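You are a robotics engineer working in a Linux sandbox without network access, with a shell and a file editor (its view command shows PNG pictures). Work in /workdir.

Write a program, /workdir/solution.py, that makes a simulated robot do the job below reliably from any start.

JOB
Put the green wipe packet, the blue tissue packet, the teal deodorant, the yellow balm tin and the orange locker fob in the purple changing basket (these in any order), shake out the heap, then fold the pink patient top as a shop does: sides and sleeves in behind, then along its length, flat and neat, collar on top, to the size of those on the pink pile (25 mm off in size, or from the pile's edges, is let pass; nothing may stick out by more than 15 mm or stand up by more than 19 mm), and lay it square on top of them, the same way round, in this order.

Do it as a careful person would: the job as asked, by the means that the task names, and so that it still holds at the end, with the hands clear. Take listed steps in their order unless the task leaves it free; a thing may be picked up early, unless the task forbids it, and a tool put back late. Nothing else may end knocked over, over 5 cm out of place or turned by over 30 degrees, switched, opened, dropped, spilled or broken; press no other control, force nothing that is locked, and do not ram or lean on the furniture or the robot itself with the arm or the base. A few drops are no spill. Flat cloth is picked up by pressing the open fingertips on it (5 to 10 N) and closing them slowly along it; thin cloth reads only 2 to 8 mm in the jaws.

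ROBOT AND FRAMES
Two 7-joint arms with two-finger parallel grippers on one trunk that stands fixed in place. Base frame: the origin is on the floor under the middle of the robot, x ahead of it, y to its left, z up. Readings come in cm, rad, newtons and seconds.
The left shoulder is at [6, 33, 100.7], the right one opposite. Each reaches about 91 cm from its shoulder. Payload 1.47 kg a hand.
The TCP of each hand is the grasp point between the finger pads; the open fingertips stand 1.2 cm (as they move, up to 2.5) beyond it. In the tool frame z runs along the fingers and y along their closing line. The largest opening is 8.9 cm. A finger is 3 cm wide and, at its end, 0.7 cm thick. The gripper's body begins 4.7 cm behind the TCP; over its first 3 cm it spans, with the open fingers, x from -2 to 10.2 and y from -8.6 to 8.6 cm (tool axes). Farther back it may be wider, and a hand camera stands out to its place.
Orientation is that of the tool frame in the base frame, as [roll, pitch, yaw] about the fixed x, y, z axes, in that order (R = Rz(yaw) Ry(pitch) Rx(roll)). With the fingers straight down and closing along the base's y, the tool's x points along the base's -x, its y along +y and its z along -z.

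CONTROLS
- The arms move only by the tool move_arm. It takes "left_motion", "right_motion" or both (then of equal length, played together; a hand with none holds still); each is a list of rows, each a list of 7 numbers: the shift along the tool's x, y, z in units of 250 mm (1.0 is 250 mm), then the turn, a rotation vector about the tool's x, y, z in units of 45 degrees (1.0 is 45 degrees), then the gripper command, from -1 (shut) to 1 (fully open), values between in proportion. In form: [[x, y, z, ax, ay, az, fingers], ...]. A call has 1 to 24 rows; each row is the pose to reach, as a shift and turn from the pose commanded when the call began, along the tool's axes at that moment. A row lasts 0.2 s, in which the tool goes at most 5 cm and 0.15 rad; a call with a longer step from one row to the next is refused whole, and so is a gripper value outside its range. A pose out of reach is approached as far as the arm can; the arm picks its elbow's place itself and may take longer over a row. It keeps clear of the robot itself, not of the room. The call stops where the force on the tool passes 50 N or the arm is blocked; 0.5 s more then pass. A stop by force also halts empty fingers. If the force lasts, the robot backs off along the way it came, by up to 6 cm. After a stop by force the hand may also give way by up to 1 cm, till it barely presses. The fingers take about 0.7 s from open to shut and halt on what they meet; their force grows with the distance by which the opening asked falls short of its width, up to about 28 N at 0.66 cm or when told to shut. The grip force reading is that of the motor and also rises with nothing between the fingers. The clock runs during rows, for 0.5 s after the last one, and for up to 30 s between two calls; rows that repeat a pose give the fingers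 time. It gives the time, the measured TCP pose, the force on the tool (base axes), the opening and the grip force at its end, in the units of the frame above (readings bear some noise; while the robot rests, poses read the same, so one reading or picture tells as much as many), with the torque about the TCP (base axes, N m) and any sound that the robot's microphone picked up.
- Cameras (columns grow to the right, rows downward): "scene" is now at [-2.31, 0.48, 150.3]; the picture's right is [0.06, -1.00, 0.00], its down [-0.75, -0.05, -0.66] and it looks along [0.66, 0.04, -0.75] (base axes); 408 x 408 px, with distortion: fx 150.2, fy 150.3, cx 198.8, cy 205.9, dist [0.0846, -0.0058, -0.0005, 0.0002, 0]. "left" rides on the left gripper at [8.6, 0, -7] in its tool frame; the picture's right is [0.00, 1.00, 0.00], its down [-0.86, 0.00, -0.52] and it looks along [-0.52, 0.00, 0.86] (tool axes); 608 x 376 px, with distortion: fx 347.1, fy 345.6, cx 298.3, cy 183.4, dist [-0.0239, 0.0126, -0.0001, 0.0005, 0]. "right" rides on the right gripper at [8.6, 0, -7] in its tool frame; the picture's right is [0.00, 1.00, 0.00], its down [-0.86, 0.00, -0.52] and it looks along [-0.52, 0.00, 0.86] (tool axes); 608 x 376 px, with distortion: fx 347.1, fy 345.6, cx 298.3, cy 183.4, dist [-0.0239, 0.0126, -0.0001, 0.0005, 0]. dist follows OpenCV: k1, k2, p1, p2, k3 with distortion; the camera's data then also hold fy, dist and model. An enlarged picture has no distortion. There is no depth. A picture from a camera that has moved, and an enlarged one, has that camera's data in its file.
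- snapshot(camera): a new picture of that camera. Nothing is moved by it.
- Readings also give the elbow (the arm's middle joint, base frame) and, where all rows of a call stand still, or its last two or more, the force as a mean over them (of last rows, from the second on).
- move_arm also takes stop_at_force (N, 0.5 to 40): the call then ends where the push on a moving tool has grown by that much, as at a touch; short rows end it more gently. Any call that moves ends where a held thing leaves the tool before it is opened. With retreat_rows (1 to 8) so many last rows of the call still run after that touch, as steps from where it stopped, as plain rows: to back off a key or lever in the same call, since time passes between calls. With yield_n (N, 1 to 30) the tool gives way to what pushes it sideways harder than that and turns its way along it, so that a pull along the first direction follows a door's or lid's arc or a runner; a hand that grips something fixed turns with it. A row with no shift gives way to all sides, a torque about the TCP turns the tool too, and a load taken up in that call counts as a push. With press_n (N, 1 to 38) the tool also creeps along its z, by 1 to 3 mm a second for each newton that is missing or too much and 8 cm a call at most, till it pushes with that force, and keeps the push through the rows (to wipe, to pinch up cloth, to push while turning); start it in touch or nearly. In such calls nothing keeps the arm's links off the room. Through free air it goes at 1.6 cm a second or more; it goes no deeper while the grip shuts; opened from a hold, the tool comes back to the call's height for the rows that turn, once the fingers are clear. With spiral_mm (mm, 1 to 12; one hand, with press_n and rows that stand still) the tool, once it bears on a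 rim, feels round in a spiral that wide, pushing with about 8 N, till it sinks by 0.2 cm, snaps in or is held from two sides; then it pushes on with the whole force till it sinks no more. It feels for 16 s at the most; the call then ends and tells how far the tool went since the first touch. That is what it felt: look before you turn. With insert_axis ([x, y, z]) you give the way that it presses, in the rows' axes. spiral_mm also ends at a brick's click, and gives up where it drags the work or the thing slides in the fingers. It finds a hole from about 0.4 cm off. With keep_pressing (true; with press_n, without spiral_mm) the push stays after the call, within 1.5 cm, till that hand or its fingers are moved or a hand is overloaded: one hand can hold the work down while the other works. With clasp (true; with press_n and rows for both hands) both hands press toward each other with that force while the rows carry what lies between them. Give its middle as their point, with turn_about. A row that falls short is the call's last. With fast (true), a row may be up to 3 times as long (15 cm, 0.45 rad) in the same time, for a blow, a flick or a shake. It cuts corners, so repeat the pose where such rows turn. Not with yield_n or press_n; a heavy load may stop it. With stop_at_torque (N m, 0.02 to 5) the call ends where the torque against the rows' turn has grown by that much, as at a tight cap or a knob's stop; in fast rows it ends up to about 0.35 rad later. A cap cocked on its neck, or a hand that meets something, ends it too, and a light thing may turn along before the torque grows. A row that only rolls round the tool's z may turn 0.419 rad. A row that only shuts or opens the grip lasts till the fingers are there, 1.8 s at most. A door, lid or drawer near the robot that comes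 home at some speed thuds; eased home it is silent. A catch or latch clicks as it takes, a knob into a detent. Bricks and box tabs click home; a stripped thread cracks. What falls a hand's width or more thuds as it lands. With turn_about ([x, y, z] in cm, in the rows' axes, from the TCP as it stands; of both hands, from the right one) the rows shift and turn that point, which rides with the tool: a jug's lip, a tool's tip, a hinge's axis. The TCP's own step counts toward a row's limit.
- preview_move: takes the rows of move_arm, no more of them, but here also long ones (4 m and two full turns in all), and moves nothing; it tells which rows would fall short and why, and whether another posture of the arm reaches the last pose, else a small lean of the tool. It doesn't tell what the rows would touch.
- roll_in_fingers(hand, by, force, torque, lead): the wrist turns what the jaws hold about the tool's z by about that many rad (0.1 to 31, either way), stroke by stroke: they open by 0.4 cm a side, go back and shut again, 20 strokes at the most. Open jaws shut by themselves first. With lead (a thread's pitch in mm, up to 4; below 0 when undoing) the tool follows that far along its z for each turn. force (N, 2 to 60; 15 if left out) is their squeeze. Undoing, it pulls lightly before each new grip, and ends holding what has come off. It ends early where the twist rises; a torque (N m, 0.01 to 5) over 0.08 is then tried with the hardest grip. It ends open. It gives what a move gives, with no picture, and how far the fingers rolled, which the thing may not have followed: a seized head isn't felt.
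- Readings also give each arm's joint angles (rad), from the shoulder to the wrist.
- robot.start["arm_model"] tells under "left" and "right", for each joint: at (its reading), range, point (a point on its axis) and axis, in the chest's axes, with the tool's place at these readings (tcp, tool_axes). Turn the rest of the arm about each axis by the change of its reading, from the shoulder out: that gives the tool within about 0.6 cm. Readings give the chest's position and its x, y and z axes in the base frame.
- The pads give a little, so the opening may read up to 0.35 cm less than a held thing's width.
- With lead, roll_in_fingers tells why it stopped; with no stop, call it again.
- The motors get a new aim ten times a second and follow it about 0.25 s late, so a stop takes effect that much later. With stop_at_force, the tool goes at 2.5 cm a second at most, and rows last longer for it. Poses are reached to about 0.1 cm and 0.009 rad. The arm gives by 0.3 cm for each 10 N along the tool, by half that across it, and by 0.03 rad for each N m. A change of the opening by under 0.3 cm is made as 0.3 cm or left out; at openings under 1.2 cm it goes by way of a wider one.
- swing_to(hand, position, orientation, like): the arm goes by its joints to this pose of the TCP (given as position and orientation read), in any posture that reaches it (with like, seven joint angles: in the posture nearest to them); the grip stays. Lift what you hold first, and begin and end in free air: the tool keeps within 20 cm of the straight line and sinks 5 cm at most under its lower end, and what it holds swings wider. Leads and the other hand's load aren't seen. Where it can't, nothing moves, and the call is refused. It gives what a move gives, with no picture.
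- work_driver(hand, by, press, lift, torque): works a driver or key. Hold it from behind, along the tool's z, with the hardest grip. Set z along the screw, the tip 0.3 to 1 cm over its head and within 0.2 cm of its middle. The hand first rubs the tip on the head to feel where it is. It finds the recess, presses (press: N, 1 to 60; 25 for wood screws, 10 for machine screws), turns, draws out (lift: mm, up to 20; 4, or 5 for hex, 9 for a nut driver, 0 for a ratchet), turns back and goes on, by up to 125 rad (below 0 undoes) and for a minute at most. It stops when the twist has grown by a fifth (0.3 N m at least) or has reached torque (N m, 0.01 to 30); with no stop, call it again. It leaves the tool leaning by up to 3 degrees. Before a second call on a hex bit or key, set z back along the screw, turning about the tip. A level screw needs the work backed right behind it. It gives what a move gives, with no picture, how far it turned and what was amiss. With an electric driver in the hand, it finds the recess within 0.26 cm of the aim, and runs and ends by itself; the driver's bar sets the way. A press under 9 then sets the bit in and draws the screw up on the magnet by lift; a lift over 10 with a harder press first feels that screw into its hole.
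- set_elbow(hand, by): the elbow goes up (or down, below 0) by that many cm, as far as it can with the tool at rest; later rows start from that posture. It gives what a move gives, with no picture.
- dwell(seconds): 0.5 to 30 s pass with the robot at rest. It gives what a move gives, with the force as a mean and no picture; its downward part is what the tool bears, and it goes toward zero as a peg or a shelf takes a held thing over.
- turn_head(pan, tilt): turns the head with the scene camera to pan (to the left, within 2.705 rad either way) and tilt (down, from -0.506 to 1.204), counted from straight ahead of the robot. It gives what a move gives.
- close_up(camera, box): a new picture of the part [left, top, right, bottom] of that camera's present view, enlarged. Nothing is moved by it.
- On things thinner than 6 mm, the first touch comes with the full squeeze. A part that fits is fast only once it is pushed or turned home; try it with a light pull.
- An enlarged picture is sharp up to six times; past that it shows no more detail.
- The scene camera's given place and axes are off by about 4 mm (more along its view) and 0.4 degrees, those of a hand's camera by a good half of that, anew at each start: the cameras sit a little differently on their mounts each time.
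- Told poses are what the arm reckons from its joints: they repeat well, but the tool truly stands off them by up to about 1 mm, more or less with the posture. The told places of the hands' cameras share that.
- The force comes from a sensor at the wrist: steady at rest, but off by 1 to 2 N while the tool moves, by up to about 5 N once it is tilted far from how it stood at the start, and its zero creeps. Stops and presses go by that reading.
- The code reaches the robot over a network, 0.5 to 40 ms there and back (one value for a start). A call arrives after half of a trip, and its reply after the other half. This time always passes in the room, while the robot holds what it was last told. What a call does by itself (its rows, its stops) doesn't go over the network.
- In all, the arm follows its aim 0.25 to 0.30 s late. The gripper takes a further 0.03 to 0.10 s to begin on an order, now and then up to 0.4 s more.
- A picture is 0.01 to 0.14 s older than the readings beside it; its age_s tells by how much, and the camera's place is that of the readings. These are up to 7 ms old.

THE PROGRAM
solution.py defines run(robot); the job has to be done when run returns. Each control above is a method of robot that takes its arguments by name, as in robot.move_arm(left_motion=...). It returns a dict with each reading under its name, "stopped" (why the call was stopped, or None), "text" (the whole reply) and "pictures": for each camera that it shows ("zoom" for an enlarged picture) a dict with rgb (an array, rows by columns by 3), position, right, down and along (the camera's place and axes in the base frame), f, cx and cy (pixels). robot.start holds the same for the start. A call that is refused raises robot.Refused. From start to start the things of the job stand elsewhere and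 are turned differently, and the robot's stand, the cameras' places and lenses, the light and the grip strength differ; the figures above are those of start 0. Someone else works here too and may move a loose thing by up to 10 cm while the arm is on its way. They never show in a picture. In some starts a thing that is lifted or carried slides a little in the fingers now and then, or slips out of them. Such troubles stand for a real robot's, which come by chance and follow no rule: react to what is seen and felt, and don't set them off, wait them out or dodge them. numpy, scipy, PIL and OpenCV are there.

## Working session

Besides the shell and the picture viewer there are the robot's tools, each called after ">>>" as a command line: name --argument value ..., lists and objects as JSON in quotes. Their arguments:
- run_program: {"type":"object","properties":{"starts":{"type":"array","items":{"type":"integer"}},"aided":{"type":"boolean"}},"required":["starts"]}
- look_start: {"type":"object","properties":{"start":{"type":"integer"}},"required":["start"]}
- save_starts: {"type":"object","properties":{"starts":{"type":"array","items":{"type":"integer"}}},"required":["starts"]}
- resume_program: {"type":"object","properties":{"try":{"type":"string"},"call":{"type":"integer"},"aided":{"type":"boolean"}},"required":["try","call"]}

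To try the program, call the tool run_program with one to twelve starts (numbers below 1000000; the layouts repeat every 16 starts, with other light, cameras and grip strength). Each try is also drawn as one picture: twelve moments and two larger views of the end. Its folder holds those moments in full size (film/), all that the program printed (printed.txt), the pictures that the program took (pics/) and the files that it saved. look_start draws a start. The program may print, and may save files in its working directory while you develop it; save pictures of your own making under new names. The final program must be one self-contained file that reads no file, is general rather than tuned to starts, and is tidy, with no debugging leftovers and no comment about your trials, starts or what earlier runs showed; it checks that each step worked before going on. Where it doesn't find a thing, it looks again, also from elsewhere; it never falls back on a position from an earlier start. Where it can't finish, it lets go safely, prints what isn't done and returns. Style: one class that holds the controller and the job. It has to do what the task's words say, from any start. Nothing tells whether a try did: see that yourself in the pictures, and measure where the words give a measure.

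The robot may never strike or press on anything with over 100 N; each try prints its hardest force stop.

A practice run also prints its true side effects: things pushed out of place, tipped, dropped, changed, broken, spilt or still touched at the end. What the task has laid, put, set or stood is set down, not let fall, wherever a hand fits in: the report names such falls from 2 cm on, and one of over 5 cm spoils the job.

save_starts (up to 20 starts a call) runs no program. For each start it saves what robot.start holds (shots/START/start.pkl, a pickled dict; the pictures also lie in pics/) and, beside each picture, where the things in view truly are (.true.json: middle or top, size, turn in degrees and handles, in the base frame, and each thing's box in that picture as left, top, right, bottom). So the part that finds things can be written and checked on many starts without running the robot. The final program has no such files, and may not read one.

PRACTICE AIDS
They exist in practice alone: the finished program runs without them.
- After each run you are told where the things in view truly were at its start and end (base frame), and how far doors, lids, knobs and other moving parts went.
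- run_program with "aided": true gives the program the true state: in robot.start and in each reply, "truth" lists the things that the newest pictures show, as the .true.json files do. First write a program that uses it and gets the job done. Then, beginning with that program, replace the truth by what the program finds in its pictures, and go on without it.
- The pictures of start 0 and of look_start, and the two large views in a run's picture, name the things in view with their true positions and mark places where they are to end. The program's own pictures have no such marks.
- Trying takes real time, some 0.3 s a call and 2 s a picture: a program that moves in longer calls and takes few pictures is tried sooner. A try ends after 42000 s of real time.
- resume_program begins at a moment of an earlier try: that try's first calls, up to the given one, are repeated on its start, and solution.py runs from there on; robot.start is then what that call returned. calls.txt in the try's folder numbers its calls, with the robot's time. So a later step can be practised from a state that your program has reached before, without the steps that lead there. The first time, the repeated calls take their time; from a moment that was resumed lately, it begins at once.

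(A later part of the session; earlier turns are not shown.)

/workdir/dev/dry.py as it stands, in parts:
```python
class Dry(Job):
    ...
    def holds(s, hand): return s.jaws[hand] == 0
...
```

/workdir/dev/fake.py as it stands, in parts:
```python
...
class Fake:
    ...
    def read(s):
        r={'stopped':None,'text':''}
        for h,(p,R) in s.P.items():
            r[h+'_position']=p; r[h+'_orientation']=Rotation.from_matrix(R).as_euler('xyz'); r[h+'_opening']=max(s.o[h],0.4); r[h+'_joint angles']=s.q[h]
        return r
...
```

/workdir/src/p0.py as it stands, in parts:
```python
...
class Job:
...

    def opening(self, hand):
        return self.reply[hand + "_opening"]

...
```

```bash
cd /workdir && cat src/p4* src/p5*; cat dev/dbg.py dev/x3.py dev/dry.py dev/ghost.py dev/build.py
```

```text
    # ---- Folding

    def look_at_cloth(self, hand, spot, height=102):
        """A picture from above the spot, and the spots round it that the top covers."""
        picture = self.look_down(hand, spot, height)
        return picture, self.spread((spot[0] - 22, spot[0] + 22), (spot[1] - 30, spot[1] + 30), picture, 0.2)

    def pinch_folds(self, heading, lean, **grips):
        """Pinches up front and back in ridges along the heading; a grip is (point, shift for another try)."""
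        for attempt, thickness in enumerate((0.3, 0.3, 0.1)):
            self.pinch(**{hand: (np.add(point, attempt * np.append(shift, 0)), self.tool(heading, lean)) for hand, (point, shift) in grips.items()})
            grips = {hand: grip for hand, grip in grips.items() if not self.holds(hand) or self.opening(hand) < thickness}
            if not grips:
                return
            self.go(*self.letting_go(*grips, jaws=6.0, back=3))
        raise RuntimeError("the top could not be pinched")

    def holding(self, hand, point, heading, least=10.0):
        """The pose that has the fingertips at the point and the fold between them along the heading."""
        turn = self.outward(hand, point + 2 * UP, least, 63, ridge=heading)
        return point - FINGER * turn[:, 2], turn

    def line(self, x, y, z, heading, least=0.0):
        """A leg that brings the middle of the fold between the hands there, the fold along the heading."""
        return {hand: self.holding(hand, (x, y, z) + along * self.way(heading), heading, least) for hand, along in self.fold.items()}

    def note_fold(self, front):
        self.fold = {front: self.span() / 2, OTHER[front]: -self.span() / 2}

    def shoulder(self, neck):
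        """Where the fold of the side to the right of the neck is taken."""
        return np.append(neck[0] + self.turned(neck[1]) @ (-4.9, -WIDTH / 2), TABLE)

    def take_side(self):
        """Takes the fold of the right side at the hem and the shoulder; tells if the top lies face up."""
        y = self.middle()[1] - WIDTH / 2
        self.go(*self.letting_go("right"), self.shifted((0, -4, -2), "left"))
        hem = self.edge(self.look_at_cloth("right", (58, y + 3), 96)[1], np.array([60, y]), -AHEAD)
        self.pinch_folds(0, 0, right=((max(hem[0] + 3, 51), y, TABLE), 1.5 * AHEAD))
        shift = np.array([28 - self.place("right")[0], 8, 0])
        self.go(self.shifted(4 * UP, "right"),
                {"right": (self.place("right") + shift + 6 * UP, None), "left": (self.place("left") + shift, self.tool(20, -25))}, step=3)
        self.check("right")
        self.go(*self.letting_go("left"), self.at("left", (46, 40, 104), least=10))
        self.straighten("left")
        guess = np.array([80, self.tip("right")[1] + WIDTH / 2])
        picture, spots = self.look_at_cloth("left", guess - 2)
        neck = self.find_neck(spots, guess, 0, 17)
        if neck[2] > 0.7:
            raise RuntimeError("the neck is not at the top's far end")
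        front = self.neckline(picture, neck, TABLE + 0.5)
        print('neck', neck, 'front', front, 'hem', hem)  #D
        shoulder = self.shoulder(neck)
        self.pinch_folds(0, self.lean("left", shoulder + 3 * UP, 15, 61) + 3, left=(shoulder, -1.5 * AHEAD))
        return front > 0.5

    def turn_side(self, y):
        """Lifts the top by the fold of its side and turns that to lie from right to left, the shoulder left."""
        self.note_fold("left")
        start, legs = self.middle(), []
        for heading, z in ((0, 90), (15, 106), (35, 118), (60, 123), (90, 124)):
            part = heading / 90
            legs.append(self.line(start[0] + (72 - start[0]) * part ** 2, start[1] + (y - start[1]) * part, z, heading, 30 * part))
        self.go(*legs)
        self.hang_side()

    def hang_side(self):
        self.check(*SIDE)
        self.stretch(63, 1.6, 2.3)
        self.note_fold("left")
        self.shake(*SIDE)
        self.hanging(*SIDE)

    def lying(self, xs, y, over):
        """A leg that holds the side's fold that far over the table at the shoulder, and over the pile at the hem."""
        return {hand: self.holding(hand, np.array([x, y + self.fold[hand], floor + over]), 90)
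                for hand, x, floor in zip(SIDE, xs, (TABLE, PILE_TOP))}

    def turn_over(self):
        """Lays the top down toward the robot, which turns it face up, and takes the fold of its other side."""
        y = self.tray_edge(74) - 10 + self.fold["left"]
        self.go(self.line(84, y, 122, 90), self.line(85, y, 112, 90), self.lying((50.5, 48.5), y, 1.7), step=3.5)
        self.part(-1.5)
        guess, hem = self.tip("left")[:2] + (11, 5), self.tip("right")[:2] + (WIDTH - 3, 1.5)
        self.go(*self.letting_go(*SIDE, back=12), self.aside(*SIDE))
        self.straighten(*SIDE, beyond=0.3)
        self.look_down("right", hem, 104)  #D
        self.go(self.aside("right"))  #D
        neck = self.find_neck(self.look_at_cloth("left", guess + (5, -4))[1], guess, 90, 12)
        print('turn over', guess, neck, hem)  #D
        if neck[2] > 0.7:
            raise RuntimeError("the neck is not where it should be")
        self.pinch_folds(90, 0, left=(self.shoulder(neck), -1.5 * LEFT), right=((*hem, PILE_TOP), 2 * LEFT))
        self.note_fold("left")
        self.go(self.line(72, y + 2, 92, 90), self.line(72, y + 4, 124, 90))
        self.hang_side()

    def fold_sides(self):
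        """Lays the hanging top down so that both sides and sleeves end under it; gives where its length is to be folded."""
        crease = max(self.tray_edge(56), self.tray_edge(76)) + 7
        y = crease + LENGTH - 5.5 - self.fold["left"]
        self.go(self.line(76, y, 124, 90), self.line(74, y, TABLE + 45, 90), self.line(43, y, TABLE + 26, 90, 10),
                self.line(55, y, TABLE + 24, 90, 10), self.lying((74, 74), y, 2.5), step=3.5)
        for _ in range(3):  # drawing the upper fold away rolls the lower one after it by half as much
            self.check(*SIDE)
            spots = self.spread((46, 72), (crease - 4, crease + 32))
            lacks = []
            for station in (crease + 26, crease + 1):
                far = np.interp(station, *np.array([self.tip("right"), self.tip("left")]).T[1::-1]) + 1.8
                lacks.append(WIDTH - far + self.edge(spots, np.array([70, station]), -AHEAD)[0])
            print('lacks', lacks)  #D
            pulls = {"left": lacks[0], "right": 1.5 * lacks[1] - 0.5 * lacks[0] - 0.5}
            if max(pulls.values()) < 0.6:
                break
            self.go({hand: self.holding(hand, self.tip(hand) + (min(max(1.8 * pull, 0), 82 - self.tip(hand)[0]), 0, 0), 90)
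                     for hand, pull in pulls.items()}, step=2)
        self.go({hand: (self.place(hand) - (0, 0.8 * side, 0.8), None) for hand, side in SIDE.items()})
        self.go(*self.letting_go(*SIDE, jaws=3.0, back=10), self.aside(*SIDE))
        return crease

    def take_crease(self, crease):
        """Pinches both edges of the strip where it is to be folded, and lifts it there."""
        self.straighten(*SIDE, beyond=0.3)
        self.zoom([(44, crease - 30, TABLE), (90, crease + 42, TABLE)])  #D
        picture, spots = self.look_at_cloth("left", (68, crease + 15), 110)
        crease = np.percentile(spots[:, 1], 99.8) - LENGTH - 0.3
        near, far = np.array([[self.edge(spots, np.array([68, crease + along]), way)[0] for along in range(2, 31, 7)] for way in (-AHEAD, AHEAD)])
        neck = self.find_neck(spots, np.array([(near[-1] + far[-1]) / 2, crease + LENGTH]), 90, 12)
        print('strip', crease, near, far, neck, self.neckline(picture, neck, TABLE + 0.8))  #D
        self.go(self.at("left", (48, crease + 16, 96), least=20))
        lean = self.lean("right", (far[0] - 2.5, crease, TABLE + 3), 18, 61) + 8
        self.pinch_folds(0, lean, left=((near[0] + 2, crease, TABLE), 1.0 * AHEAD), right=((far[0] - 2.5, crease, TABLE), -1.0 * AHEAD))
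        self.note_fold("right")
        x = self.middle()[0]
        self.go(self.shifted(10 * UP, *SIDE), self.line(x - 2, crease, 99, -20, 30), self.line(x - 5, crease - 2, 114, -55, 35))
        self.check(*SIDE)

    def over_pile(self, ahead, height, least=35):
        """A leg that holds the crease square to the pile, that far past its near edge and that high over it."""
        middle, angle = self.pile[:2]
        return self.line(*middle + self.turned(angle) @ (ahead - LENGTH / 2, 0), PILE_TOP + height, np.degrees(angle) - 90, least)

    def lay_on_pile(self):
        self.go(self.over_pile(*SWING[0]), rest=6)
        self.straighten(*SIDE, beyond=0.6)
        self.zoom([(*self.pile[0] - 26, 120), (*self.pile[0] + 26, TABLE)])  #D
        self.go(*[self.over_pile(*row) for row in SWING[1:]], step=14.8)
        self.zoom([(*self.pile[0] - 26, TABLE), (*self.pile[0] + 26, TABLE)])  #D
        self.go(self.over_pile(2.5, 2.0, 48), step=2.5)
        self.check(*SIDE)
        self.zoom([(*self.pile[0] - 26, TABLE), (*self.pile[0] + 26, TABLE)])  #D
        self.go(*self.letting_go(*SIDE, jaws=2.5))
        self.go(self.shifted(12 * UP, *SIDE), self.parked(*SIDE))
        self.zoom([(*self.pile[0] - 26, TABLE), (*self.pile[0] + 26, TABLE)])  #D
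        self.look_down("right", self.pile[0], 116)
        self.go(self.parked("right"))

    def fold_top(self):
        self.take_hem()
        self.lay_out()
        self.fold_laid()

    def fold_laid(self):
        face_up = self.take_side()
        self.turn_side(self.tray_edge(70) + 14)
        if not face_up:
            self.turn_over()
        self.take_crease(self.fold_sides())
        self.lay_on_pile()

    # ---- The job

    def work(self):
        self.get_ready()
        self.survey()
        for name in ITEMS:
            if not self.stow(name):
                print(f"Not done: the {name} is not in the basket.")
        for _ in range(3):
            try:
                return self.fold_top()
            except (RuntimeError, self.robot.Refused) as trouble:
                print(f"Starting over: {trouble}.")


def run(robot):
    Job(robot).work()

import time
_log = open('log.txt', 'w')
def print(*a):
    _log.write(' '.join(map(str, a))+'\n'); _log.flush()
np.set_printoptions(precision=1, suppress=True, linewidth=250)
class Spy:
    def __init__(s, robot):
        s._r = robot; s.start = robot.start; s.Refused = robot.Refused; s.n = 0; s.truth = {}; s.t0 = time.time(); s.t = 0
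    def __getattr__(s, name):
        f = getattr(s._r, name)
        def call(**kw):
            r = f(**kw); s.n += 1; msg = ''
            for t in r.get('truth') or []:
                if t['name'] != 'folded pink top' or t['centre'][2] > 76.5: s.truth[t['name']] = t
                if t['name'] == 'pink patient top': msg += ' TRUTH '+str({k: v for k, v in t.items() if k in ('own_corners', 'neck', 'top_z', 'lies_open', 'corners')})
            if 'time' in r:
                rows = max(len(kw.get(h+'_motion', [])) for h in ('left', 'right'))
                msg += f" t {r['time']} late {r['time']-s.t-rows*0.2-0.5:.1f}"; s.t = r['time']
                for h in ('left', 'right'):
                    if h+'_motion' in kw or kw.get('hand') == h:
                        msg += f" | {h[0]} {np.array(r[h+'_position'])} F {np.array(r[h+'_contact_force'])} o {r[h+'_opening']} j {np.array(r[h+'_joint angles'])}"
                msg += ' '+' '.join(l for l in r['text'].split('\n') if not l.startswith(('time', 'left_', 'right_', 'chest', 'head', 'left joints', 'right joints')))[:260]
            print(f'#{s.n} {time.time()-s.t0:.0f}s {name}{msg}')
            return r
        return call
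class Late(Exception): pass
def run(robot):
    robot = Spy(robot); j = Job(robot); play = j.play
    def limited(paths, **kw):
        if robot.t > 520: raise Late()
        return play(paths, **kw)
    j.play = limited
    for name in ('hang', 'hand_over', 'hold_up', 'take_next_corner', 'lay_out', 'take_side', 'turn_side', 'turn_over', 'fold_sides', 'take_crease', 'lay_on_pile'):
        def wrap(f, name=name):
            def g(*a):
                print('==', name, 'after call', robot.n, 't', robot.t, 'STATE', repr(dict(pile=(j.pile[0].tolist(), float(j.pile[1])), basket=(j.basket[0].tolist(), float(j.basket[1])), jaws=j.jaws, fold={h: float(v) for h, v in j.fold.items()}, head=Rotation.from_matrix(j.head_error).as_rotvec().tolist())))
                return f(*a)
            return g
        setattr(j, name, wrap(getattr(j, name)))
    try: j.work()
    except Late: print('LATE')
class Dry(Job):
    """perception faked"""
    face = True; taut = 60
    def zoom(s, p): np.reshape(p, (-1, 3)); return None
    def look_at_cloth(s, hand, spot, height=102):
        way = np.radians(s.bearing(hand, spot))
        s.go(s.at(hand, (spot[0] - 5 * np.cos(way), spot[1] - 5 * np.sin(way), height), WIDE, least=27))
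        return None, s.spread((spot[0] - 22, spot[0] + 22), (spot[1] - 30, spot[1] + 30), None, 0.2)
    def cloth(s, picture, grid):
        x, y, z = np.moveaxis(grid, 2, 0)
        if np.ptp(z) > 1: return z > z.max() - np.interp(y - s.middle()[1], *s.profile, left=0, right=0) if s.both else z > z.max() - 66
        import inspect; who = [f.function for f in inspect.stack(0)[1:6]]; e = s.tray_edge(60); c = max(s.tray_edge(56), s.tray_edge(76)) + 7
        boxes = dict(flip=((68, 90), (s.tray_edge(70) + 4.5, s.tray_edge(70) + 49.5)), take_next_corner=((68, 90), (e + 14, e + 24)), hand_over=((68, 90), (e + 8, e + 25)), take_diagonal=((70, 90), (2, 22)),
                     lay_out=((52, 110), (e - 4, e + 44)), take_side=((50.5, 110), (e - 4, e + 44)), turn_over=((50, 90), (e - 10, e + 50)),
                     fold_sides=((51.5, 81), (e, c + 36.3)), take_crease=((s.strip, s.strip + 27.6), (e, c + 36.3)))
        (a, b), (c, d) = boxes[[w for w in who if w in boxes][0]]
        return (x > a) & (x < b) & (y > c) & (y < d)
    def hanging(s, *hands):
        s.both = len(hands) == 2; return Job.hanging(s, *hands)
    def find_neck(s, spots, guess, heading, half): return np.array(guess, float) + (1, 0), np.radians(heading), 0.1
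    def neckline(s, *a): return 0.9 if s.face else 0.2
    def force(s, hand): return np.array([0, -SIDE[hand] * max(s.span() - s.taut, 0) * 1.2, 0])
    def holds(s, hand): return s.jaws[hand] == 0
    def script(s, mirror, strip=52.5):
        s.strip = strip; m = lambda y, d: (np.array(y)[::mirror] * mirror, np.array(d)[::mirror])
        N = m([-34, -5, 15, 17, 19, 34], [0, 38, 39, 36, 16, 0]); C = m([-31, -7, 31], [0, 30, 0]); D = m([-24, -8, 4, 10, 22], [25, 50, 62, 50, 40])
        S = m([-32, -23, -22, 22, 23, 32], [0, 10, 45, 45, 10, 0]); H = m([-22, 22], [58, 58])
        holds = iter([(N, 69), (S, 62), (H, 39)] if s.face else [(C, 62), (D, 44), (S, 62), (H, 39)])
        base = s.hold_up
        def hold_up(span):
            s.profile, s.taut = next(holds); return base(span)
        s.hold_up = hold_up
        s.take_hem(); s.lay_out(); s.taut = 54; s.fold_laid()
def up(p): return np.array([p[0], p[1], p[2] + max(106 - p[2], 0) * 14 / 30])
def down(p): return np.array([p[0], p[1], p[2] if p[2] > 106 else (p[2] - 106 * 14 / 30) / (16 / 30)])
class Ghost(Dry):
    on = False
    def play(s, paths, **options):
        if not s.on: return Job.play(s, paths, **options)
        options.pop('press_n', None); options.pop('insert_axis', None)
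        s.aim = {h: (up(p), R) for h, (p, R) in s.aim.items()}
        try: return Job.play(s, {h: [(up(p), R, o) for p, R, o in rows] for h, rows in paths.items()}, **options)
        finally: s.aim = {h: (down(p), R) for h, (p, R) in s.aim.items()}
    def swing(s, hand, point, turn):
        if not s.on: return Job.swing(s, hand, point, turn)
        Job.swing(s, hand, up(point), turn); s.aim[hand] = down(s.aim[hand][0]), s.aim[hand][1]
    def snapshot(s, camera): return None
def run(robot):
    robot = Spy(robot); j = Job(robot); j.get_ready(); j.survey(); j.go(j.parked('left', 'right'))
    j.pinch(left=(np.array([67, 32, TABLE]), j.tool(0, 15)), right=(np.array([*j.pile[0], PILE_TOP]), j.tool(0, 15)))
    j.go(*j.letting_go('left', 'right'), j.parked('left', 'right'))
    j.__class__ = Ghost; j.on = True
    for name in ('hang', 'hand_over', 'hold_up', 'take_next_corner', 'flip', 'lay_out', 'take_side', 'turn_side', 'turn_over', 'fold_sides', 'take_crease', 'lay_on_pile'):
        def wrap(f, name=name):
            def g(*a):
                print('==', name); return f(*a)
            return g
        setattr(j, name, wrap(getattr(j, name)))
    y, a = j.pile[0][1], np.degrees(j.pile[1]); j.face = y < -30 or y > -20
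    j.script(1 if a > 0 else -1, 51.5 if j.face else 54)
#!/usr/bin/env python3
# usage: build.py [--final] [extra dev files...]   joins src/p*.py into solution.py
import sys, glob, re, py_compile
args = sys.argv[1:]; final = '--final' in args; args = [a for a in args if a != '--final']
parts = [open(f).read() for f in sorted(glob.glob('/workdir/src/p*.py'))]
text = ''.join(parts).replace('#CONSTANTS\n', open('/workdir/src/constants.txt').read())
if final: text = ''.join(l for l in text.splitlines(True) if not l.rstrip().endswith('#D'))
for a in args: text += '\n' + open('/workdir/dev/' + a).read()
open('/workdir/solution.py', 'w').write(text); py_compile.compile('/workdir/solution.py', doraise=True); print(len(text.splitlines()), 'lines')
```

```bash
cd /workdir && cat src/p2.py && python3 - <<'E'
s=open('dev/dry.py').read()
if 'def opening' not in s:
    s=s.replace("    def holds(s, hand)","    def opening(s, hand): return 0.4\n    def holds(s, hand)")
open('dev/dry.py','w').write(s)
s=open('dev/x3.py').read()
s=s.replace("'take_next_corner', 'lay_out'","'take_next_corner', 'flip', 'lay_out'")
open('dev/x3.py','w').write(s)
E
python3 dev/build.py dbg.py dry.py ghost.py
```

```text
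    def look_down(self, hand, spot, height, jaws=WIDE):
        """A picture from the hand's camera, held nearly straight over the spot."""
        way = np.radians(self.bearing(hand, spot))
        self.go(self.at(hand, (spot[0] - 5 * np.cos(way), spot[1] - 5 * np.sin(way), height), jaws, least=27))
        return self.snapshot(hand)

    def locate(self, hand, finder, guesses, height, misfit):
        """Looks down on one guess after another, and again on a poor match, until the finder is sure."""
        for guess in guesses:
            for _ in range(2):
                found = finder(self.look_down(hand, guess, height))
                print('locate', guess, found)  #D
                if found is None:
                    break
                if found[2] < misfit:
                    return found
                guess = found[0]
        return None

    def survey(self):
        """Finds the pile and the basket with the hands' cameras, and trues the head's camera up on them."""
        self.head_error = np.eye(3)
        seen = [self.find_pile(self.zoom(self.level_grid((46, 101), (-52, 4), TABLE, 9))),
                self.find_basket(self.zoom(self.level_grid((46, 86), (34, 80), TABLE, 13)))]
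        self.pile = self.locate("right", self.find_pile, [(seen[0] or [(72, -25)])[0], (72, -15), (72, -35)], 120, 0.9)
        self.go(self.parked("right"))
        self.basket = self.locate("left", self.find_basket, [(seen[1] or [(64, 55)])[0], (64, 45), (64, 65)], 100, 0.6)
        if self.pile is None or self.basket is None:
            raise LookupError("the pile or the basket is not to be seen")
        if all(seen):
            sights = [[np.append(found[0], TABLE + 3) - self.scene["position"] for found in pair]
                      for pair in ((self.pile, self.basket), seen)]
            error = Rotation.align_vectors(*sights)[0]
            print('head', seen, np.degrees(error.as_rotvec()).round(2).tolist())  #D
            if error.magnitude() < 0.03:
                self.head_error = error.as_matrix()

    # ---- The toiletries

    def pick(self, name, found):
        """Takes the item, looking again on the way down; gives its width and its height in the hand, or None."""
        for above in (11.5, 5.0):
            spot, angle, _, which = found
            length, width, _, _, height = ITEMS[name][1][which]
            turn = self.tool(np.degrees(angle) if length else 0, 8)
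            self.go({"left": ((*spot, TRAY + height + above), turn, WIDE if above > 6 else width + 1.7)})
            again = self.find_item(self.snapshot("left"), name)
            print('pick', name, found, again)  #D
            if again is None or np.linalg.norm(again[0] - spot) > (2.5 if above > 6 else 1.0):
                self.go(self.shifted((13 - above) * UP, "left"))
                return None
            if above > 6:
                found = again
        down = self.go({"left": ((*spot, TRAY + height), turn)}, stop_at_force=8)
        if down:
            self.grip(left=width - 0.45)
        if down and abs(self.opening("left") - width) < 0.41:
            return width, height
        self.grip(left=width + 1.7)
        self.go(self.shifted(12 * UP, "left"))
        return None

    def set_down(self, name, width, height):
        """Carries the held item over the basket and lowers it to the floor of its slot."""
        def over_slot(lift):
            slot = self.basket[0] + self.turned(self.basket[1]) @ ITEMS[name][0]
            return {"left": ((*slot, TRAY + height + lift), self.tool(np.degrees(self.basket[1]), 8))}

        if not self.go(self.shifted(8 * UP, "left"), over_slot(8)):
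            return False
        return self.go(over_slot(1.5)) and self.lower(over_slot(-0.6), width)

    def lower(self, leg, width):
        self.go(leg, stop_at_force=3)
        held = self.opening("left") > width - 0.41
        self.grip(left=width + 0.9)
        return held

    def stow(self, name):
        for _ in range(6):
            found = self.locate("left", lambda picture: self.find_item(picture, name),
                                [(65, 24), (58, 42), (58, 2), (74, 22), (70, 50)], 101, 0.7)
            if found is None:
                return False
            held = self.pick(name, found)
            if held is None:
                continue
            done = self.set_down(name, *held)
            self.go({"left": ((*self.place("left")[:2], 89), None)})
            if done:
                return True
        return False

977 lines
```

>>> run_program --starts '[201,203,204,206]'

```text
start 201: the program ran to its end; ended at 251 s after 112 calls; force stops 0; side effects: none; picture: runs/018_start201/film.png
truly, at the start (base frame, cm): green wipe packet middle [56.3, 33.7, 75.4], turned -4.0 degrees; cubicle basket top [64.9, 53.2, 74.4], turned -61.0 degrees; blue tissue packet middle [55.9, 26.2, 75.5], turned -4.0 degrees; teal deodorant middle [55.4, 19.2, 77.5], turned -94.0 degrees; yellow balm tin middle [55.0, 12.8, 75.5], turned -94.0 degrees; orange locker fob middle [54.6, 6.4, 75.2], turned -94.0 degrees; pink patient top middle [80.2, 14.3, 78.4], its own corners (two of the hem, then the upper outer ends) [[70.8, 13.4, 74.4], [81.2, 16.1, 74.2], [72.1, 1.7, 75.2], [73.3, 20.2, 74.1]], the middle of its top edge [91.1, 11.1, 74.5], 12% lying open; toiletries tray middle [55.5, 20.2, 74.4], turned -94.0 degrees
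truly, at the end (base frame, cm): green wipe packet middle [56.3, 33.7, 75.4], turned -4.0 degrees; cubicle basket top [64.9, 53.2, 74.4], turned -61.0 degrees; blue tissue packet middle [55.9, 26.2, 75.5], turned -4.0 degrees; teal deodorant middle [55.4, 19.2, 77.5], turned -94.0 degrees; yellow balm tin middle [55.0, 12.8, 75.5], turned -94.0 degrees; orange locker fob middle [54.6, 6.4, 75.2], turned -94.0 degrees; pink patient top middle [80.2, 14.3, 78.4], its own corners (two of the hem, then the upper outer ends) [[70.8, 13.4, 74.4], [81.2, 16.1, 74.2], [72.1, 1.7, 75.2], [73.3, 20.2, 74.1]], the middle of its top edge [91.1, 11.1, 74.5], 12% lying open; purple changing basket middle [64.9, 53.2, 76.5], turned -61.0 degrees

start 203: the program crashed; ended at 252 s after 116 calls; force stops 0; side effects: none; picture: runs/018_start203/film.png
truly, at the start (base frame, cm): green wipe packet middle [54.7, 37.1, 75.4], turned 0.0 degrees; cubicle basket top [60.2, 58.8, 74.4], turned -96.0 degrees; blue tissue packet middle [54.7, 29.6, 75.5], turned 0.0 degrees; teal deodorant middle [54.8, 22.6, 77.5], turned -90.0 degrees; yellow balm tin middle [54.8, 16.2, 75.5], turned -90.0 degrees; orange locker fob middle [54.8, 9.8, 75.2], turned -90.0 degrees; pink patient top middle [80.2, 19.3, 78.4], its own corners (two of the hem, then the upper outer ends) [[70.8, 18.4, 74.4], [81.2, 21.1, 74.2], [72.1, 6.7, 75.2], [73.3, 25.2, 74.1]], the middle of its top edge [91.1, 16.1, 74.5], 12% lying open; toiletries tray middle [54.8, 23.6, 74.4], turned -90.0 degrees; folded pink top middle [74.9, -23.5, 77.3], turned -78.0 degrees; purple changing basket middle [60.2, 58.8, 76.5], turned -96.0 degrees; folded pink top middle [75.6, -23.9, 75.4], turned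 -81.0 degrees; linen tray middle [75.8, -23.8, 74.4], turned -79.0 degrees
truly, at the end (base frame, cm): green wipe packet middle [54.7, 37.1, 75.4], turned 0.0 degrees; cubicle basket top [60.2, 58.8, 74.4], turned -96.0 degrees; blue tissue packet middle [54.7, 29.6, 75.5], turned 0.0 degrees; teal deodorant middle [54.8, 22.6, 77.5], turned -90.0 degrees; yellow balm tin middle [54.8, 16.2, 75.5], turned -90.0 degrees; orange locker fob middle [54.8, 9.8, 75.2], turned -90.0 degrees; pink patient top middle [80.2, 19.3, 78.4], its own corners (two of the hem, then the upper outer ends) [[70.8, 18.4, 74.4], [81.2, 21.1, 74.2], [72.1, 6.7, 75.2], [73.3, 25.2, 74.1]], the middle of its top edge [91.1, 16.1, 74.5], 12% lying open; folded pink top middle [74.9, -23.5, 77.3], turned -78.0 degrees; folded pink top middle [75.6, -23.9, 75.4], turned -81.0 degrees; linen tray middle [75.8, -23.8, 74.4], turned -79.0 degrees; toiletries tray middle [54.8, 23.6, 74.4], turned -90.0 degrees; purple changing basket middle [60.2, 58.8, 76.5], turned -96.0 degrees
Traceback (most recent call last):
  File "solution.py", line 977, in run
    j.script(1 if a > 0 else -1, 51.5 if j.face else 54)
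    ~~~~~~~~^^^^^^^^^^^^^^^^^^^^^^^^^^^^^^^^^^^^^^^^^^^^
  File "solution.py", line 949, in script
    s.take_hem(); s.lay_out(); s.taut = 54; s.fold_laid()
                                            ~~~~~~~~~~~^^
  File "solution.py", line 867, in fold_laid
    self.turn_over()
    ~~~~~~~~~~~~~~^^
  File "solution.py", line 973, in g
    print('==', name); return f(*a)
                              ~^^^^
  File "solution.py", line 793, in turn_over
    self.pinch_folds(90, 0, left=(self.shoulder(neck), -1.5 * LEFT), right=((*hem, PILE_TOP), 2 * LEFT))
    ~~~~~~~~~~~~~~~~^^^^^^^^^^^^^^^^^^^^^^^^^^^^^^^^^^^^^^^^^^^^^^^^^^^^^^^^^^^^^^^^^^^^^^^^^^^^^^^^^^^^
  File "solution.py", line 716, in pinch_folds
    raise RuntimeError("the top could not be pinched")
RuntimeError: the top could not be pinched

start 204: the program crashed; ended at 259 s after 119 calls; force stops 0; side effects: none; picture: runs/018_start204/film.png
truly, at the start (base frame, cm): green wipe packet middle [57.3, 32.1, 75.4], turned 0.0 degrees; cubicle basket top [65.9, 52.0, 74.4], turned -114.0 degrees; blue tissue packet middle [57.3, 24.6, 75.5], turned 0.0 degrees; teal deodorant middle [57.2, 17.6, 77.5], turned -90.0 degrees; yellow balm tin middle [57.2, 11.2, 75.5], turned -90.0 degrees; orange locker fob middle [57.2, 4.8, 75.2], turned -90.0 degrees; pink patient top middle [80.2, 14.3, 78.4], its own corners (two of the hem, then the upper outer ends) [[70.8, 13.4, 74.4], [81.2, 16.1, 74.2], [72.1, 1.7, 75.2], [73.3, 20.2, 74.1]], the middle of its top edge [91.1, 11.1, 74.5], 12% lying open; toiletries tray middle [57.2, 18.6, 74.4], turned -90.0 degrees
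truly, at the end (base frame, cm): green wipe packet middle [57.3, 32.1, 75.4], turned 0.0 degrees; cubicle basket top [65.9, 52.0, 74.4], turned -114.0 degrees; blue tissue packet middle [57.3, 24.6, 75.5], turned 0.0 degrees; teal deodorant middle [57.2, 17.6, 77.5], turned -90.0 degrees; yellow balm tin middle [57.2, 11.2, 75.5], turned -90.0 degrees; orange locker fob middle [57.2, 4.8, 75.2], turned -90.0 degrees; pink patient top middle [80.2, 14.3, 78.4], its own corners (two of the hem, then the upper outer ends) [[70.8, 13.4, 74.4], [81.2, 16.1, 74.2], [72.1, 1.7, 75.2], [73.3, 20.2, 74.1]], the middle of its top edge [91.1, 11.1, 74.5], 12% lying open; folded pink top middle [73.9, -28.8, 77.3], turned -100.0 degrees; folded pink top middle [74.4, -29.5, 75.4], turned -102.0 degrees; linen tray middle [74.6, -29.4, 74.4], turned -101.0 degrees; purple changing basket middle [65.9, 52.0, 76.5], turned -114.0 degrees; toiletries tray middle [57.2, 18.6, 74.4], turned -90.0 degrees
Traceback (most recent call last):
  File "solution.py", line 977, in run
    j.script(1 if a > 0 else -1, 51.5 if j.face else 54)
    ~~~~~~~~^^^^^^^^^^^^^^^^^^^^^^^^^^^^^^^^^^^^^^^^^^^^
  File "solution.py", line 949, in script
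    s.take_hem(); s.lay_out(); s.taut = 54; s.fold_laid()
                                            ~~~~~~~~~~~^^
  File "solution.py", line 867, in fold_laid
    self.turn_over()
    ~~~~~~~~~~~~~~^^
  File "solution.py", line 973, in g
    print('==', name); return f(*a)
                              ~^^^^
  File "solution.py", line 793, in turn_over
    self.pinch_folds(90, 0, left=(self.shoulder(neck), -1.5 * LEFT), right=((*hem, PILE_TOP), 2 * LEFT))
    ~~~~~~~~~~~~~~~~^^^^^^^^^^^^^^^^^^^^^^^^^^^^^^^^^^^^^^^^^^^^^^^^^^^^^^^^^^^^^^^^^^^^^^^^^^^^^^^^^^^^
  File "solution.py", line 716, in pinch_folds
    raise RuntimeError("the top could not be pinched")
RuntimeError: the top could not be pinched

start 206: the program crashed; ended at 240 s after 106 calls; force stops 0; side effects: none; picture: runs/018_start206/film.png
truly, at the start (base frame, cm): green wipe packet middle [57.9, 41.5, 75.4], turned -3.0 degrees; cubicle basket top [63.6, 62.0, 74.4], turned -95.0 degrees; blue tissue packet middle [57.5, 34.1, 75.5], turned -3.0 degrees; teal deodorant middle [57.1, 27.1, 77.5], turned -93.0 degrees; yellow balm tin middle [56.8, 20.7, 75.5], turned -93.0 degrees; orange locker fob middle [56.4, 14.3, 75.2], turned -93.0 degrees; pink patient top middle [81.8, 19.8, 78.4], its own corners (two of the hem, then the upper outer ends) [[91.2, 20.6, 74.4], [80.8, 17.9, 74.2], [89.9, 32.3, 75.2], [88.7, 13.8, 74.1]], the middle of its top edge [70.9, 22.9, 74.5], 12% lying open; toiletries tray middle [57.2, 28.1, 74.4], turned -93.0 degrees; folded pink top middle [74.4, -18.3, 77.3], turned -81.0 degrees; folded pink top middle [75.1, -18.7, 75.4], turned -83.0 degrees; linen tray middle [75.3, -18.6, 74.4], turned -82.0 degrees
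truly, at the end (base frame, cm): green wipe packet middle [57.9, 41.5, 75.4], turned -3.0 degrees; cubicle basket top [63.6, 62.0, 74.4], turned -95.0 degrees; blue tissue packet middle [57.5, 34.1, 75.5], turned -3.0 degrees; teal deodorant middle [57.1, 27.1, 77.5], turned -93.0 degrees; orange locker fob middle [56.4, 14.3, 75.2], turned -93.0 degrees; pink patient top middle [81.8, 19.8, 78.4], its own corners (two of the hem, then the upper outer ends) [[91.2, 20.6, 74.4], [80.8, 17.9, 74.2], [89.9, 32.3, 75.2], [88.7, 13.8, 74.1]], the middle of its top edge [70.9, 22.9, 74.5], 12% lying open; folded pink top middle [74.5, -18.3, 77.3], turned -81.0 degrees; folded pink top middle [75.2, -18.7, 75.4], turned -83.0 degrees; linen tray middle [75.3, -18.6, 74.4], turned -82.0 degrees; toiletries tray middle [57.2, 28.1, 74.4], turned -93.0 degrees
Traceback (most recent call last):
  File "solution.py", line 977, in run
    j.script(1 if a > 0 else -1, 51.5 if j.face else 54)
    ~~~~~~~~^^^^^^^^^^^^^^^^^^^^^^^^^^^^^^^^^^^^^^^^^^^^
  File "solution.py", line 949, in script
    s.take_hem(); s.lay_out(); s.taut = 54; s.fold_laid()
                                            ~~~~~~~~~~~^^
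  File "solution.py", line 868, in fold_laid
    self.take_crease(self.fold_sides())
    ~~~~~~~~~~~~~~~~^^^^^^^^^^^^^^^^^^^
  File "solution.py", line 973, in g
    print('==', name); return f(*a)
                              ~^^^^
  File "solution.py", line 832, in take_crease
    self.pinch_folds(0, lean, left=((near[0] + 2, crease, TABLE), 1.0 * AHEAD), right=((far[0] - 2.5, crease, TABLE), -1.0 * AHEAD))
    ~~~~~~~~~~~~~~~~^^^^^^^^^^^^^^^^^^^^^^^^^^^^^^^^^^^^^^^^^^^^^^^^^^^^^^^^^^^^^^^^^^^^^^^^^^^^^^^^^^^^^^^^^^^^^^^^^^^^^^^^^^^^^^^^
  File "solution.py", line 716, in pinch_folds
    raise RuntimeError("the top could not be pinched")
RuntimeError: the top could not be pinched
```

```bash
cd /workdir; for s in 203 204 206 201; do echo "=== $s"; awk '/== take_side/{f=1} f' runs/018_start$s/log.txt | sed 's/ TRUTH {[^}]*}//; s/ STATE.*//' | cut -c1-420 | tail -n 14; done
```

```text
=== 203
#107 227s swing_to t 236.4 late 0.7 | r [ 52.  -26.9 105. ] F [ 0.8 -0.2  0.2] o 6.0 j [ 0.1 -0.2 -0.   2.1 -0.   1.1  0. ] 
#108 228s move_arm t 237.9 late 0.2 | r [ 68.3 -17.1 104.9] F [ 0.7 -0.2  0.7] o 8.88 j [ 0.2  0.2  0.1  1.7 -0.   0.7 -0. ] 
#109 229s move_arm t 239.3 late 0.1 | r [ 52.  -27.1 105. ] F [ 0.6 -0.2  0.1] o 6.0 j [ 0.1 -0.2  0.   2.1  0.   1.1 -0. ] 
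#110 229s move_arm t 240.6 late -0.0 | l [ 61.6  37.9 103.9] F [ 0.   0.4 -0.3] o 8.88 j [-0.3 -0.1  0.2  2.1  0.   0.7 -0. ] 
turn over [61.5 42.3] (array([62.5, 42.3]), np.float64(1.5707963267948966), 0.1) [ 73.1 -15.9]
#111 231s move_arm t 243.6 late -0.1 | l [75.9 37.5 94.5] F [ 0.3 -0.1 -0.8] o 6.0 j [-0.1  1.1  0.   0.4 -0.   1.6  1.5] | r [ 73.  -15.9  96.5] F [ 0.8  0.  -1. ] o 6.0 j [ 0.2  1.1  0.1  0.4 -0.1  1.7 -1.3] left hand out of reach, approached as far as the arm can: row 11 (row 11: the arm is stretched; short by 0.5 cm and 0.035 rad)
pinch {'left': ([76.3, 37.4, 74.0], 0.4), 'right': ([73.1, -15.9, 78.3], 0.4)}
#112 232s move_arm t 244.6 late -0.1 | l [75.7 37.5 95.3] F [ 0.3  0.1 -0.3] o 6.0 j [-0.1  1.1  0.   0.4 -0.   1.6  1.5] | r [ 73.  -15.9  96.6] F [ 0.7 -0.1 -0.4] o 6.0 j [ 0.2  1.1  0.1  0.4 -0.1  1.7 -1.3] left hand out of reach, approached as far as the arm can: row 2 (row 2: the arm is stretched; short by 0.6 cm and 0.0 rad) right hand out of reach, approached as far as the arm can: row 2 (row 2: the arm is str
#113 233s move_arm t 246.3 late 0.6 | l [75.8 36.7 94.8] F [ 0.1  0.1 -0.1] o 6.0 j [-0.1  1.1  0.   0.4 -0.   1.6  1.5] | r [ 72.9 -15.4  96.6] F [ 0.6 -0.3  0. ] o 6.0 j [ 0.2  1.1  0.1  0.4 -0.1  1.7 -1.3] left hand out of reach, approached as far as the arm can: row 1 (row 1: the arm is stretched; short by 1.0 cm and 0.017 rad) right hand out of reach, approached as far as the arm can: row 1 (row 1: the arm is st
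pinch {'left': ([76.3, 35.9, 74.0], 0.4), 'right': ([73.1, -13.9, 78.3], 0.4)}
#114 235s move_arm t 248.3 late 0.9 | l [75.6 36.6 95.5] F [ 0.1  0.1 -0.4] o 6.0 j [-0.1  1.1  0.   0.5 -0.   1.6  1.5] | r [ 72.7 -15.5  97.2] F [ 0.6 -0.1 -0.1] o 6.0 j [ 0.2  1.1  0.1  0.3 -0.1  1.7 -1.3] left hand out of reach, approached as far as the arm can: row 2 (row 2: the arm is stretched; short by 0.7 cm and 0.0 rad) right hand out of reach, approached as far as the arm can: row 2 (row 2: the arm is stre
#115 236s move_arm t 250.1 late 0.7 | l [75.7 35.9 95. ] F [ 0.1  0.1 -0.1] o 6.0 j [-0.1  1.   0.   0.5 -0.   1.6  1.5] | r [ 72.6 -14.8  97. ] F [ 0.7 -0.2 -0.2] o 6.0 j [ 0.3  1.1  0.1  0.3 -0.1  1.7 -1.3] left hand out of reach, approached as far as the arm can: row 1 (row 1: the arm is stretched; short by 1.8 cm and 0.017 rad) right hand out of reach, approached as far as the arm can: row 1 (row 1: the arm is st
pinch {'left': ([76.3, 34.4, 74.0], 0.4), 'right': ([73.1, -11.9, 78.3], 0.4)}
#116 237s move_arm t 251.8 late 0.6 | l [75.6 36.  95.6] F [ 0.   0.2 -0.3] o 6.0 j [-0.1  1.   0.   0.5 -0.   1.6  1.5] | r [ 72.5 -14.8  97.6] F [ 0.6 -0.1  0. ] o 6.0 j [ 0.3  1.1  0.1  0.3 -0.1  1.7 -1.3] left hand out of reach, approached as far as the arm can: row 2 (row 2: the arm is stretched; short by 0.7 cm and 0.0 rad) right hand out of reach, approached as far as the arm can: row 2 (row 2: the arm is stre
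=== 204
#110 228s swing_to t 244.2 late 0.8 | r [ 52.  -30.5 104.9] F [ 0.1  0.  -0.3] o 5.99 j [ 0.  -0.2  0.   2.1  0.   1.1 -0. ] 
#111 229s move_arm t 245.7 late 0.2 | r [ 68.2 -21.9 105. ] F [-0.5  0.5 -0.1] o 8.88 j [ 0.1  0.2  0.1  1.8 -0.   0.7  0. ] 
#112 230s move_arm t 247.3 late 0.3 | r [ 52.  -30.6 105. ] F [0.  0.2 0. ] o 5.99 j [ 0.  -0.2  0.   2.1 -0.   1.1  0. ] 
#113 232s move_arm t 249.4 late 0.8 | l [ 61.5  33.5 103.9] F [ 0.4  0.  -0.3] o 8.88 j [-0.2 -0.1  0.1  2.1  0.   0.7 -0. ] 
turn over [61.5 37.3] (array([62.5, 37.3]), np.float64(1.5707963267948966), 0.1) [ 73.1 -21. ]
#114 234s move_arm t 253.2 late 0.5 | l [75.9 32.6 94.5] F [ 0.4  0.1 -0.2] o 5.99 j [-0.   1.1  0.1  0.4 -0.1  1.6  1.6] | r [ 73.2 -21.   96.9] F [ 0.2  0.3 -0.2] o 5.99 j [ 0.1  0.9  0.1  0.7 -0.1  1.5 -1.4] left hand out of reach, approached as far as the arm can: row 12 (row 12: the arm is stretched; short by 0.4 cm and 0.017 rad)
pinch {'left': ([76.3, 32.4, 74.0], 0.4), 'right': ([73.1, -21.0, 78.3], 0.4)}
#115 235s move_arm t 254.3 late 0.0 | l [75.8 32.6 95.1] F [ 0.   0.1 -0.2] o 5.99 j [-0.   1.1  0.1  0.3 -0.1  1.7  1.6] | r [ 73.2 -21.   98.1] F [0.  0.1 0.1] o 5.99 j [ 0.1  0.9  0.1  0.6 -0.1  1.6 -1.4] left hand out of reach, approached as far as the arm can: row 2 (row 2: the arm is stretched; short by 0.7 cm and 0.0 rad)
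#116 236s move_arm t 256.1 late 0.5 | l [75.8 31.6 94.7] F [0.4 0.1 0.1] o 5.99 j [ 0.   1.1  0.1  0.4 -0.1  1.6  1.6] | r [ 73.  -19.   95.3] F [0.  0.3 0.1] o 5.99 j [ 0.1  0.9  0.1  0.8 -0.1  1.5 -1.3] left hand out of reach, approached as far as the arm can: row 2 (row 2: the arm is stretched; short by 1.0 cm and 0.017 rad)
pinch {'left': ([76.3, 30.9, 74.0], 0.4), 'right': ([73.1, -19.0, 78.3], 0.4)}
#117 236s move_arm t 257.1 late -0.1 | l [75.6 31.6 95.3] F [ 0.  -0.1 -0.2] o 5.99 j [ 0.   1.1  0.1  0.4 -0.1  1.7  1.6] | r [ 73.  -19.   96.5] F [ 0.   0.2 -0.3] o 5.99 j [ 0.2  0.9  0.1  0.7 -0.1  1.5 -1.3] left hand out of reach, approached as far as the arm can: row 2 (row 2: the arm is stretched; short by 0.7 cm and 0.0 rad)
#118 237s move_arm t 258.0 late -0.2 | l [75.7 31.  95. ] F [0.  0.1 0. ] o 5.99 j [ 0.   1.1  0.1  0.4 -0.1  1.7  1.6] | r [ 73.1 -17.   95.2] F [-0.2  0.3 -0.4] o 5.99 j [ 0.2  1.   0.1  0.7 -0.1  1.5 -1.3] left hand out of reach, approached as far as the arm can: row 1 (row 1: the arm is stretched; short by 1.7 cm and 0.017 rad)
pinch {'left': ([76.3, 29.4, 74.0], 0.4), 'right': ([73.1, -17.0, 78.3], 0.4)}
#119 238s move_arm t 259.0 late -0.1 | l [75.6 30.9 95.6] F [ 0.6 -0.4 -0.4] o 5.99 j [ 0.   1.1  0.1  0.4 -0.1  1.6  1.6] | r [ 73.1 -17.   96.5] F [-0.3  0.2 -0.8] o 5.99 j [ 0.2  1.   0.1  0.5 -0.1  1.6 -1.3] left hand out of reach, approached as far as the arm can: row 2 (row 2: the arm is stretched; short by 0.7 cm and 0.0 rad)
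=== 206
== take_crease
#98 213s swing_to t 222.3 late 0.9 | r [ 52.  -20.9 105. ] F [-0.1 -0.3  0.2] o 6.01 j [ 0.3 -0.1 -0.   2.  -0.   1.1  0. ] 
#99 214s move_arm t 225.4 late 0.8 | l [ 63.1  21.1 110. ] F [ 0.2  0.2 -0.2] o 8.89 j [-0.1  0.   0.3  1.8 -0.   0.8  0. ] 
strip 4.866653568674562 [51.6 51.6 51.6 51.6 51.6] [79. 79. 79. 79. 79.] (array([66.3, 40.9]), np.float64(1.5707963267948966), 0.1) 0.9
#100 216s move_arm t 227.8 late 0.9 | l [ 48.   20.9 100.6] F [ 0.2  0.2 -0.1] o 8.89 j [-0.1 -0.4  0.3  2.4  0.2  0.8 -0.2] 
#101 218s move_arm t 231.3 late 0.8 | l [51.2  5.7 94.5] F [ 0.   0.2 -0.2] o 6.01 j [-0.8 -0.3  1.4  2.4 -0.5  0.3  1.1] | r [74.3  4.8 94.4] F [-0.8 -1.8  0.3] o 6.01 j [ 0.6  0.8 -0.   1.2 -0.6  0.6  1. ] left hand out of reach, approached as far as the arm can: row 9 (row 9: the arm would meet the other arm; short by 1.0 cm and 0.017 rad)
pinch {'left': ([53.6, 4.9, 74.0], 0.4), 'right': ([76.5, 4.9, 74.0], 0.4)}
#102 219s move_arm t 233.0 late 0.8 | l [49.3  5.8 96.8] F [ 0.2  0.3 -0.3] o 6.01 j [-0.5 -0.3  1.1  2.4 -0.4  0.3  1. ] | r [72.3  4.9 96.5] F [-0.7 -1.9  0.2] o 6.01 j [ 0.6  0.7 -0.   1.3 -0.6  0.6  1. ] 
#103 221s move_arm t 235.4 late 1.1 | l [49.7  5.7 96.5] F [ 0.3  0.3 -0.4] o 6.01 j [-0.6 -0.3  1.2  2.4 -0.4  0.3  1. ] | r [72.8  4.9 95.3] F [-0.5 -1.8  0.4] o 6.01 j [ 0.1  0.8  0.7  1.3 -1.2  0.9  1.2] left hand out of reach, approached as far as the arm can: row 1 (row 1: the arm would meet the other arm; short by 1.4 cm and 0.017 rad)
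pinch {'left': ([54.6, 4.9, 74.0], 0.4), 'right': ([75.5, 4.9, 74.0], 0.4)}
#104 222s move_arm t 236.4 late 0.1 | l [47.8  5.7 98.8] F [ 0.6  0.5 -0.4] o 6.01 j [-0.3 -0.4  1.   2.4 -0.3  0.4  0.9] | r [70.8  4.7 97.3] F [-0.4 -2.3 -0.7] o 6.01 j [ 0.1  0.8  0.7  1.3 -1.2  0.9  1.2] 
#105 222s move_arm t 237.3 late -0.6 | l [49.6  5.4 97.3] F [ 0.2  0.1 -0.1] o 6.01 j [-0.5 -0.3  1.1  2.4 -0.4  0.3  1. ] | r [71.2  4.9 96.5] F [-0.7 -1.9  0.5] o 6.01 j [ 0.1  0.8  0.7  1.3 -1.2  0.9  1.2] left hand out of reach, approached as far as the arm can: row 2 (row 2: the arm would meet the other arm; short by 2.6 cm and 0.0 rad) right hand out of reach, approached as far as the arm can: row 2 (row 2: the
pinch {'left': ([55.6, 4.9, 74.0], 0.4), 'right': ([74.5, 4.9, 74.0], 0.4)}
#106 224s move_arm t 239.8 late 1.6 | l [47.8  5.4 99.6] F [ 0.1  0.3 -0.2] o 6.01 j [-0.  -0.3  0.7  2.4 -0.5  0.4  1.1] | r [69.4  4.8 98.8] F [-0.8 -1.6  0.5] o 6.01 j [ 0.1  0.7  0.8  1.4 -1.2  0.9  1.3] 
=== 201
#101 212s move_arm t 221.9 late 0.2 | l [53.9 -7.3 90.8] F [ 0.1 -0.3 -0.2] o 6.01 j [ 0.2  0.5  0.7  1.8 -0.9  0.8  1.4] | r [76.8 -7.2 90.8] F [ 0.3 -0.2  0.2] o 6.01 j [ 0.3  0.8  0.1  1.2 -0.3  0.7  0.6] 
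#102 214s move_arm t 224.6 late 0.4 | l [54.  -7.3 90.8] F [-0.1 -0.5 -0.1] o 0.0 j [ 0.2  0.5  0.7  1.8 -0.9  0.8  1.4] | r [76.8 -7.3 90.9] F [ 0.4 -0.2  0.4] o 0.0 j [ 0.3  0.8  0.1  1.2 -0.3  0.7  0.6] 
#103 215s move_arm t 225.4 late 0.1 | l [53.9 -7.3 91.6] F [ 0.  -0.4 -0.2] o 0.0 j [ 0.2  0.5  0.7  1.8 -0.9  0.8  1.3] | r [76.8 -7.2 91.6] F [ 0.1  0.1 -0.1] o 0.0 j [ 0.3  0.8  0.1  1.2 -0.3  0.7  0.6] 
pinch {'left': ([53.6, -7.3, 74.0], 0.4), 'right': ([76.5, -7.3, 74.0], 0.4)}
#104 219s move_arm t 229.3 late 0.8 | l [ 53.7   0.9 116. ] F [-0.4 -0.2  0.1] o 0.0 j [-0.3 -0.2  0.9  1.9  0.2  0.8 -0.6] | r [ 66.7 -19.1 116.2] F [0.5 0.5 0.3] o 0.0 j [0.2 0.1 0.  1.7 0.  0.8 1.2] 
== lay_on_pile
#105 221s move_arm t 232.2 late -0.0 | l [ 56.1 -17.2 118.2] F [ 0.2 -0.3  0.1] o 0.0 j [ 0.2  0.6  1.   1.1 -0.6  1.1 -0.7] | r [ 54.6 -41.  118.3] F [0.3 0.3 0.1] o 0.0 j [-0.  -0.4 -0.1  2.  -0.1  0.9  1.5] 
#106 222s set_elbow t 233.6 late 0.9 | l [ 56.  -17.3 118.3] F [-0.3 -0.5  0.4] o 0.0 j [ 0.6  0.4  0.3  1.1 -0.2  1.  -0.8] left hand out of reach, approached as far as the arm can: row 1
#107 225s move_arm t 236.6 late 0.9 | l [ 67.9 -17.9  97.6] F [-0.6 -0.8  0.1] o 0.0 j [ 0.5  0.8  0.3  1.1 -0.3  0.6 -0.9] | r [ 66.6 -41.5  97.6] F [0.2 0.2 0.4] o 0.0 j [-0.   0.1 -0.1  2.1  0.1  0.3  1.4] 
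#108 227s move_arm t 238.5 late 0.2 | l [ 56.2 -17.   93.1] F [-0.1 -0.3  0.2] o 0.0 j [ 0.7  0.5  0.   1.9 -0.4 -0.1 -0.7] | r [ 54.6 -40.8  93.2] F [ 0.3 -0.2 -0.2] o 0.0 j [-0.3 -0.1  0.1  2.7 -0.  -0.3  1.5] 
#109 229s move_arm t 240.8 late 1.2 | l [ 52.6 -13.3  96.7] F [-0.2 -0.3  0.6] o 2.48 j [ 0.7  0.3  0.1  2.1 -0.4 -0.1 -0.7] | r [ 49.5 -40.1  96.8] F [0.1 0.6 0.2] o 2.48 j [-0.2 -0.4 -0.   2.9 -0.1 -0.2  1.6] 
#110 231s move_arm t 245.5 late 0.2 | l [ 42.   58.  107.9] F [-0.1 -0.2 -0.2] o 8.83 j [-0.2 -0.4 -0.3  2.2 -0.2  1.   0.1] | r [ 42.  -52.1 108. ] F [0.3 0.2 0. ] o 8.83 j [ 0.2 -0.6 -0.5  2.3 -0.4  1.1  0.3] 
#111 233s move_arm t 248.4 late 0.8 | r [ 67.5 -30.8 116. ] F [0.2 0.3 0.1] o 8.83 j [ 0.5  0.1 -0.5  1.5  0.1  1.  -0.1] 
#112 235s move_arm t 251.4 late 0.9 | r [ 42.1 -52.  108. ] F [-0.2  0.4  0.1] o 8.83 j [ 0.2 -0.6 -0.6  2.3 -0.4  1.1  0.4] 
```

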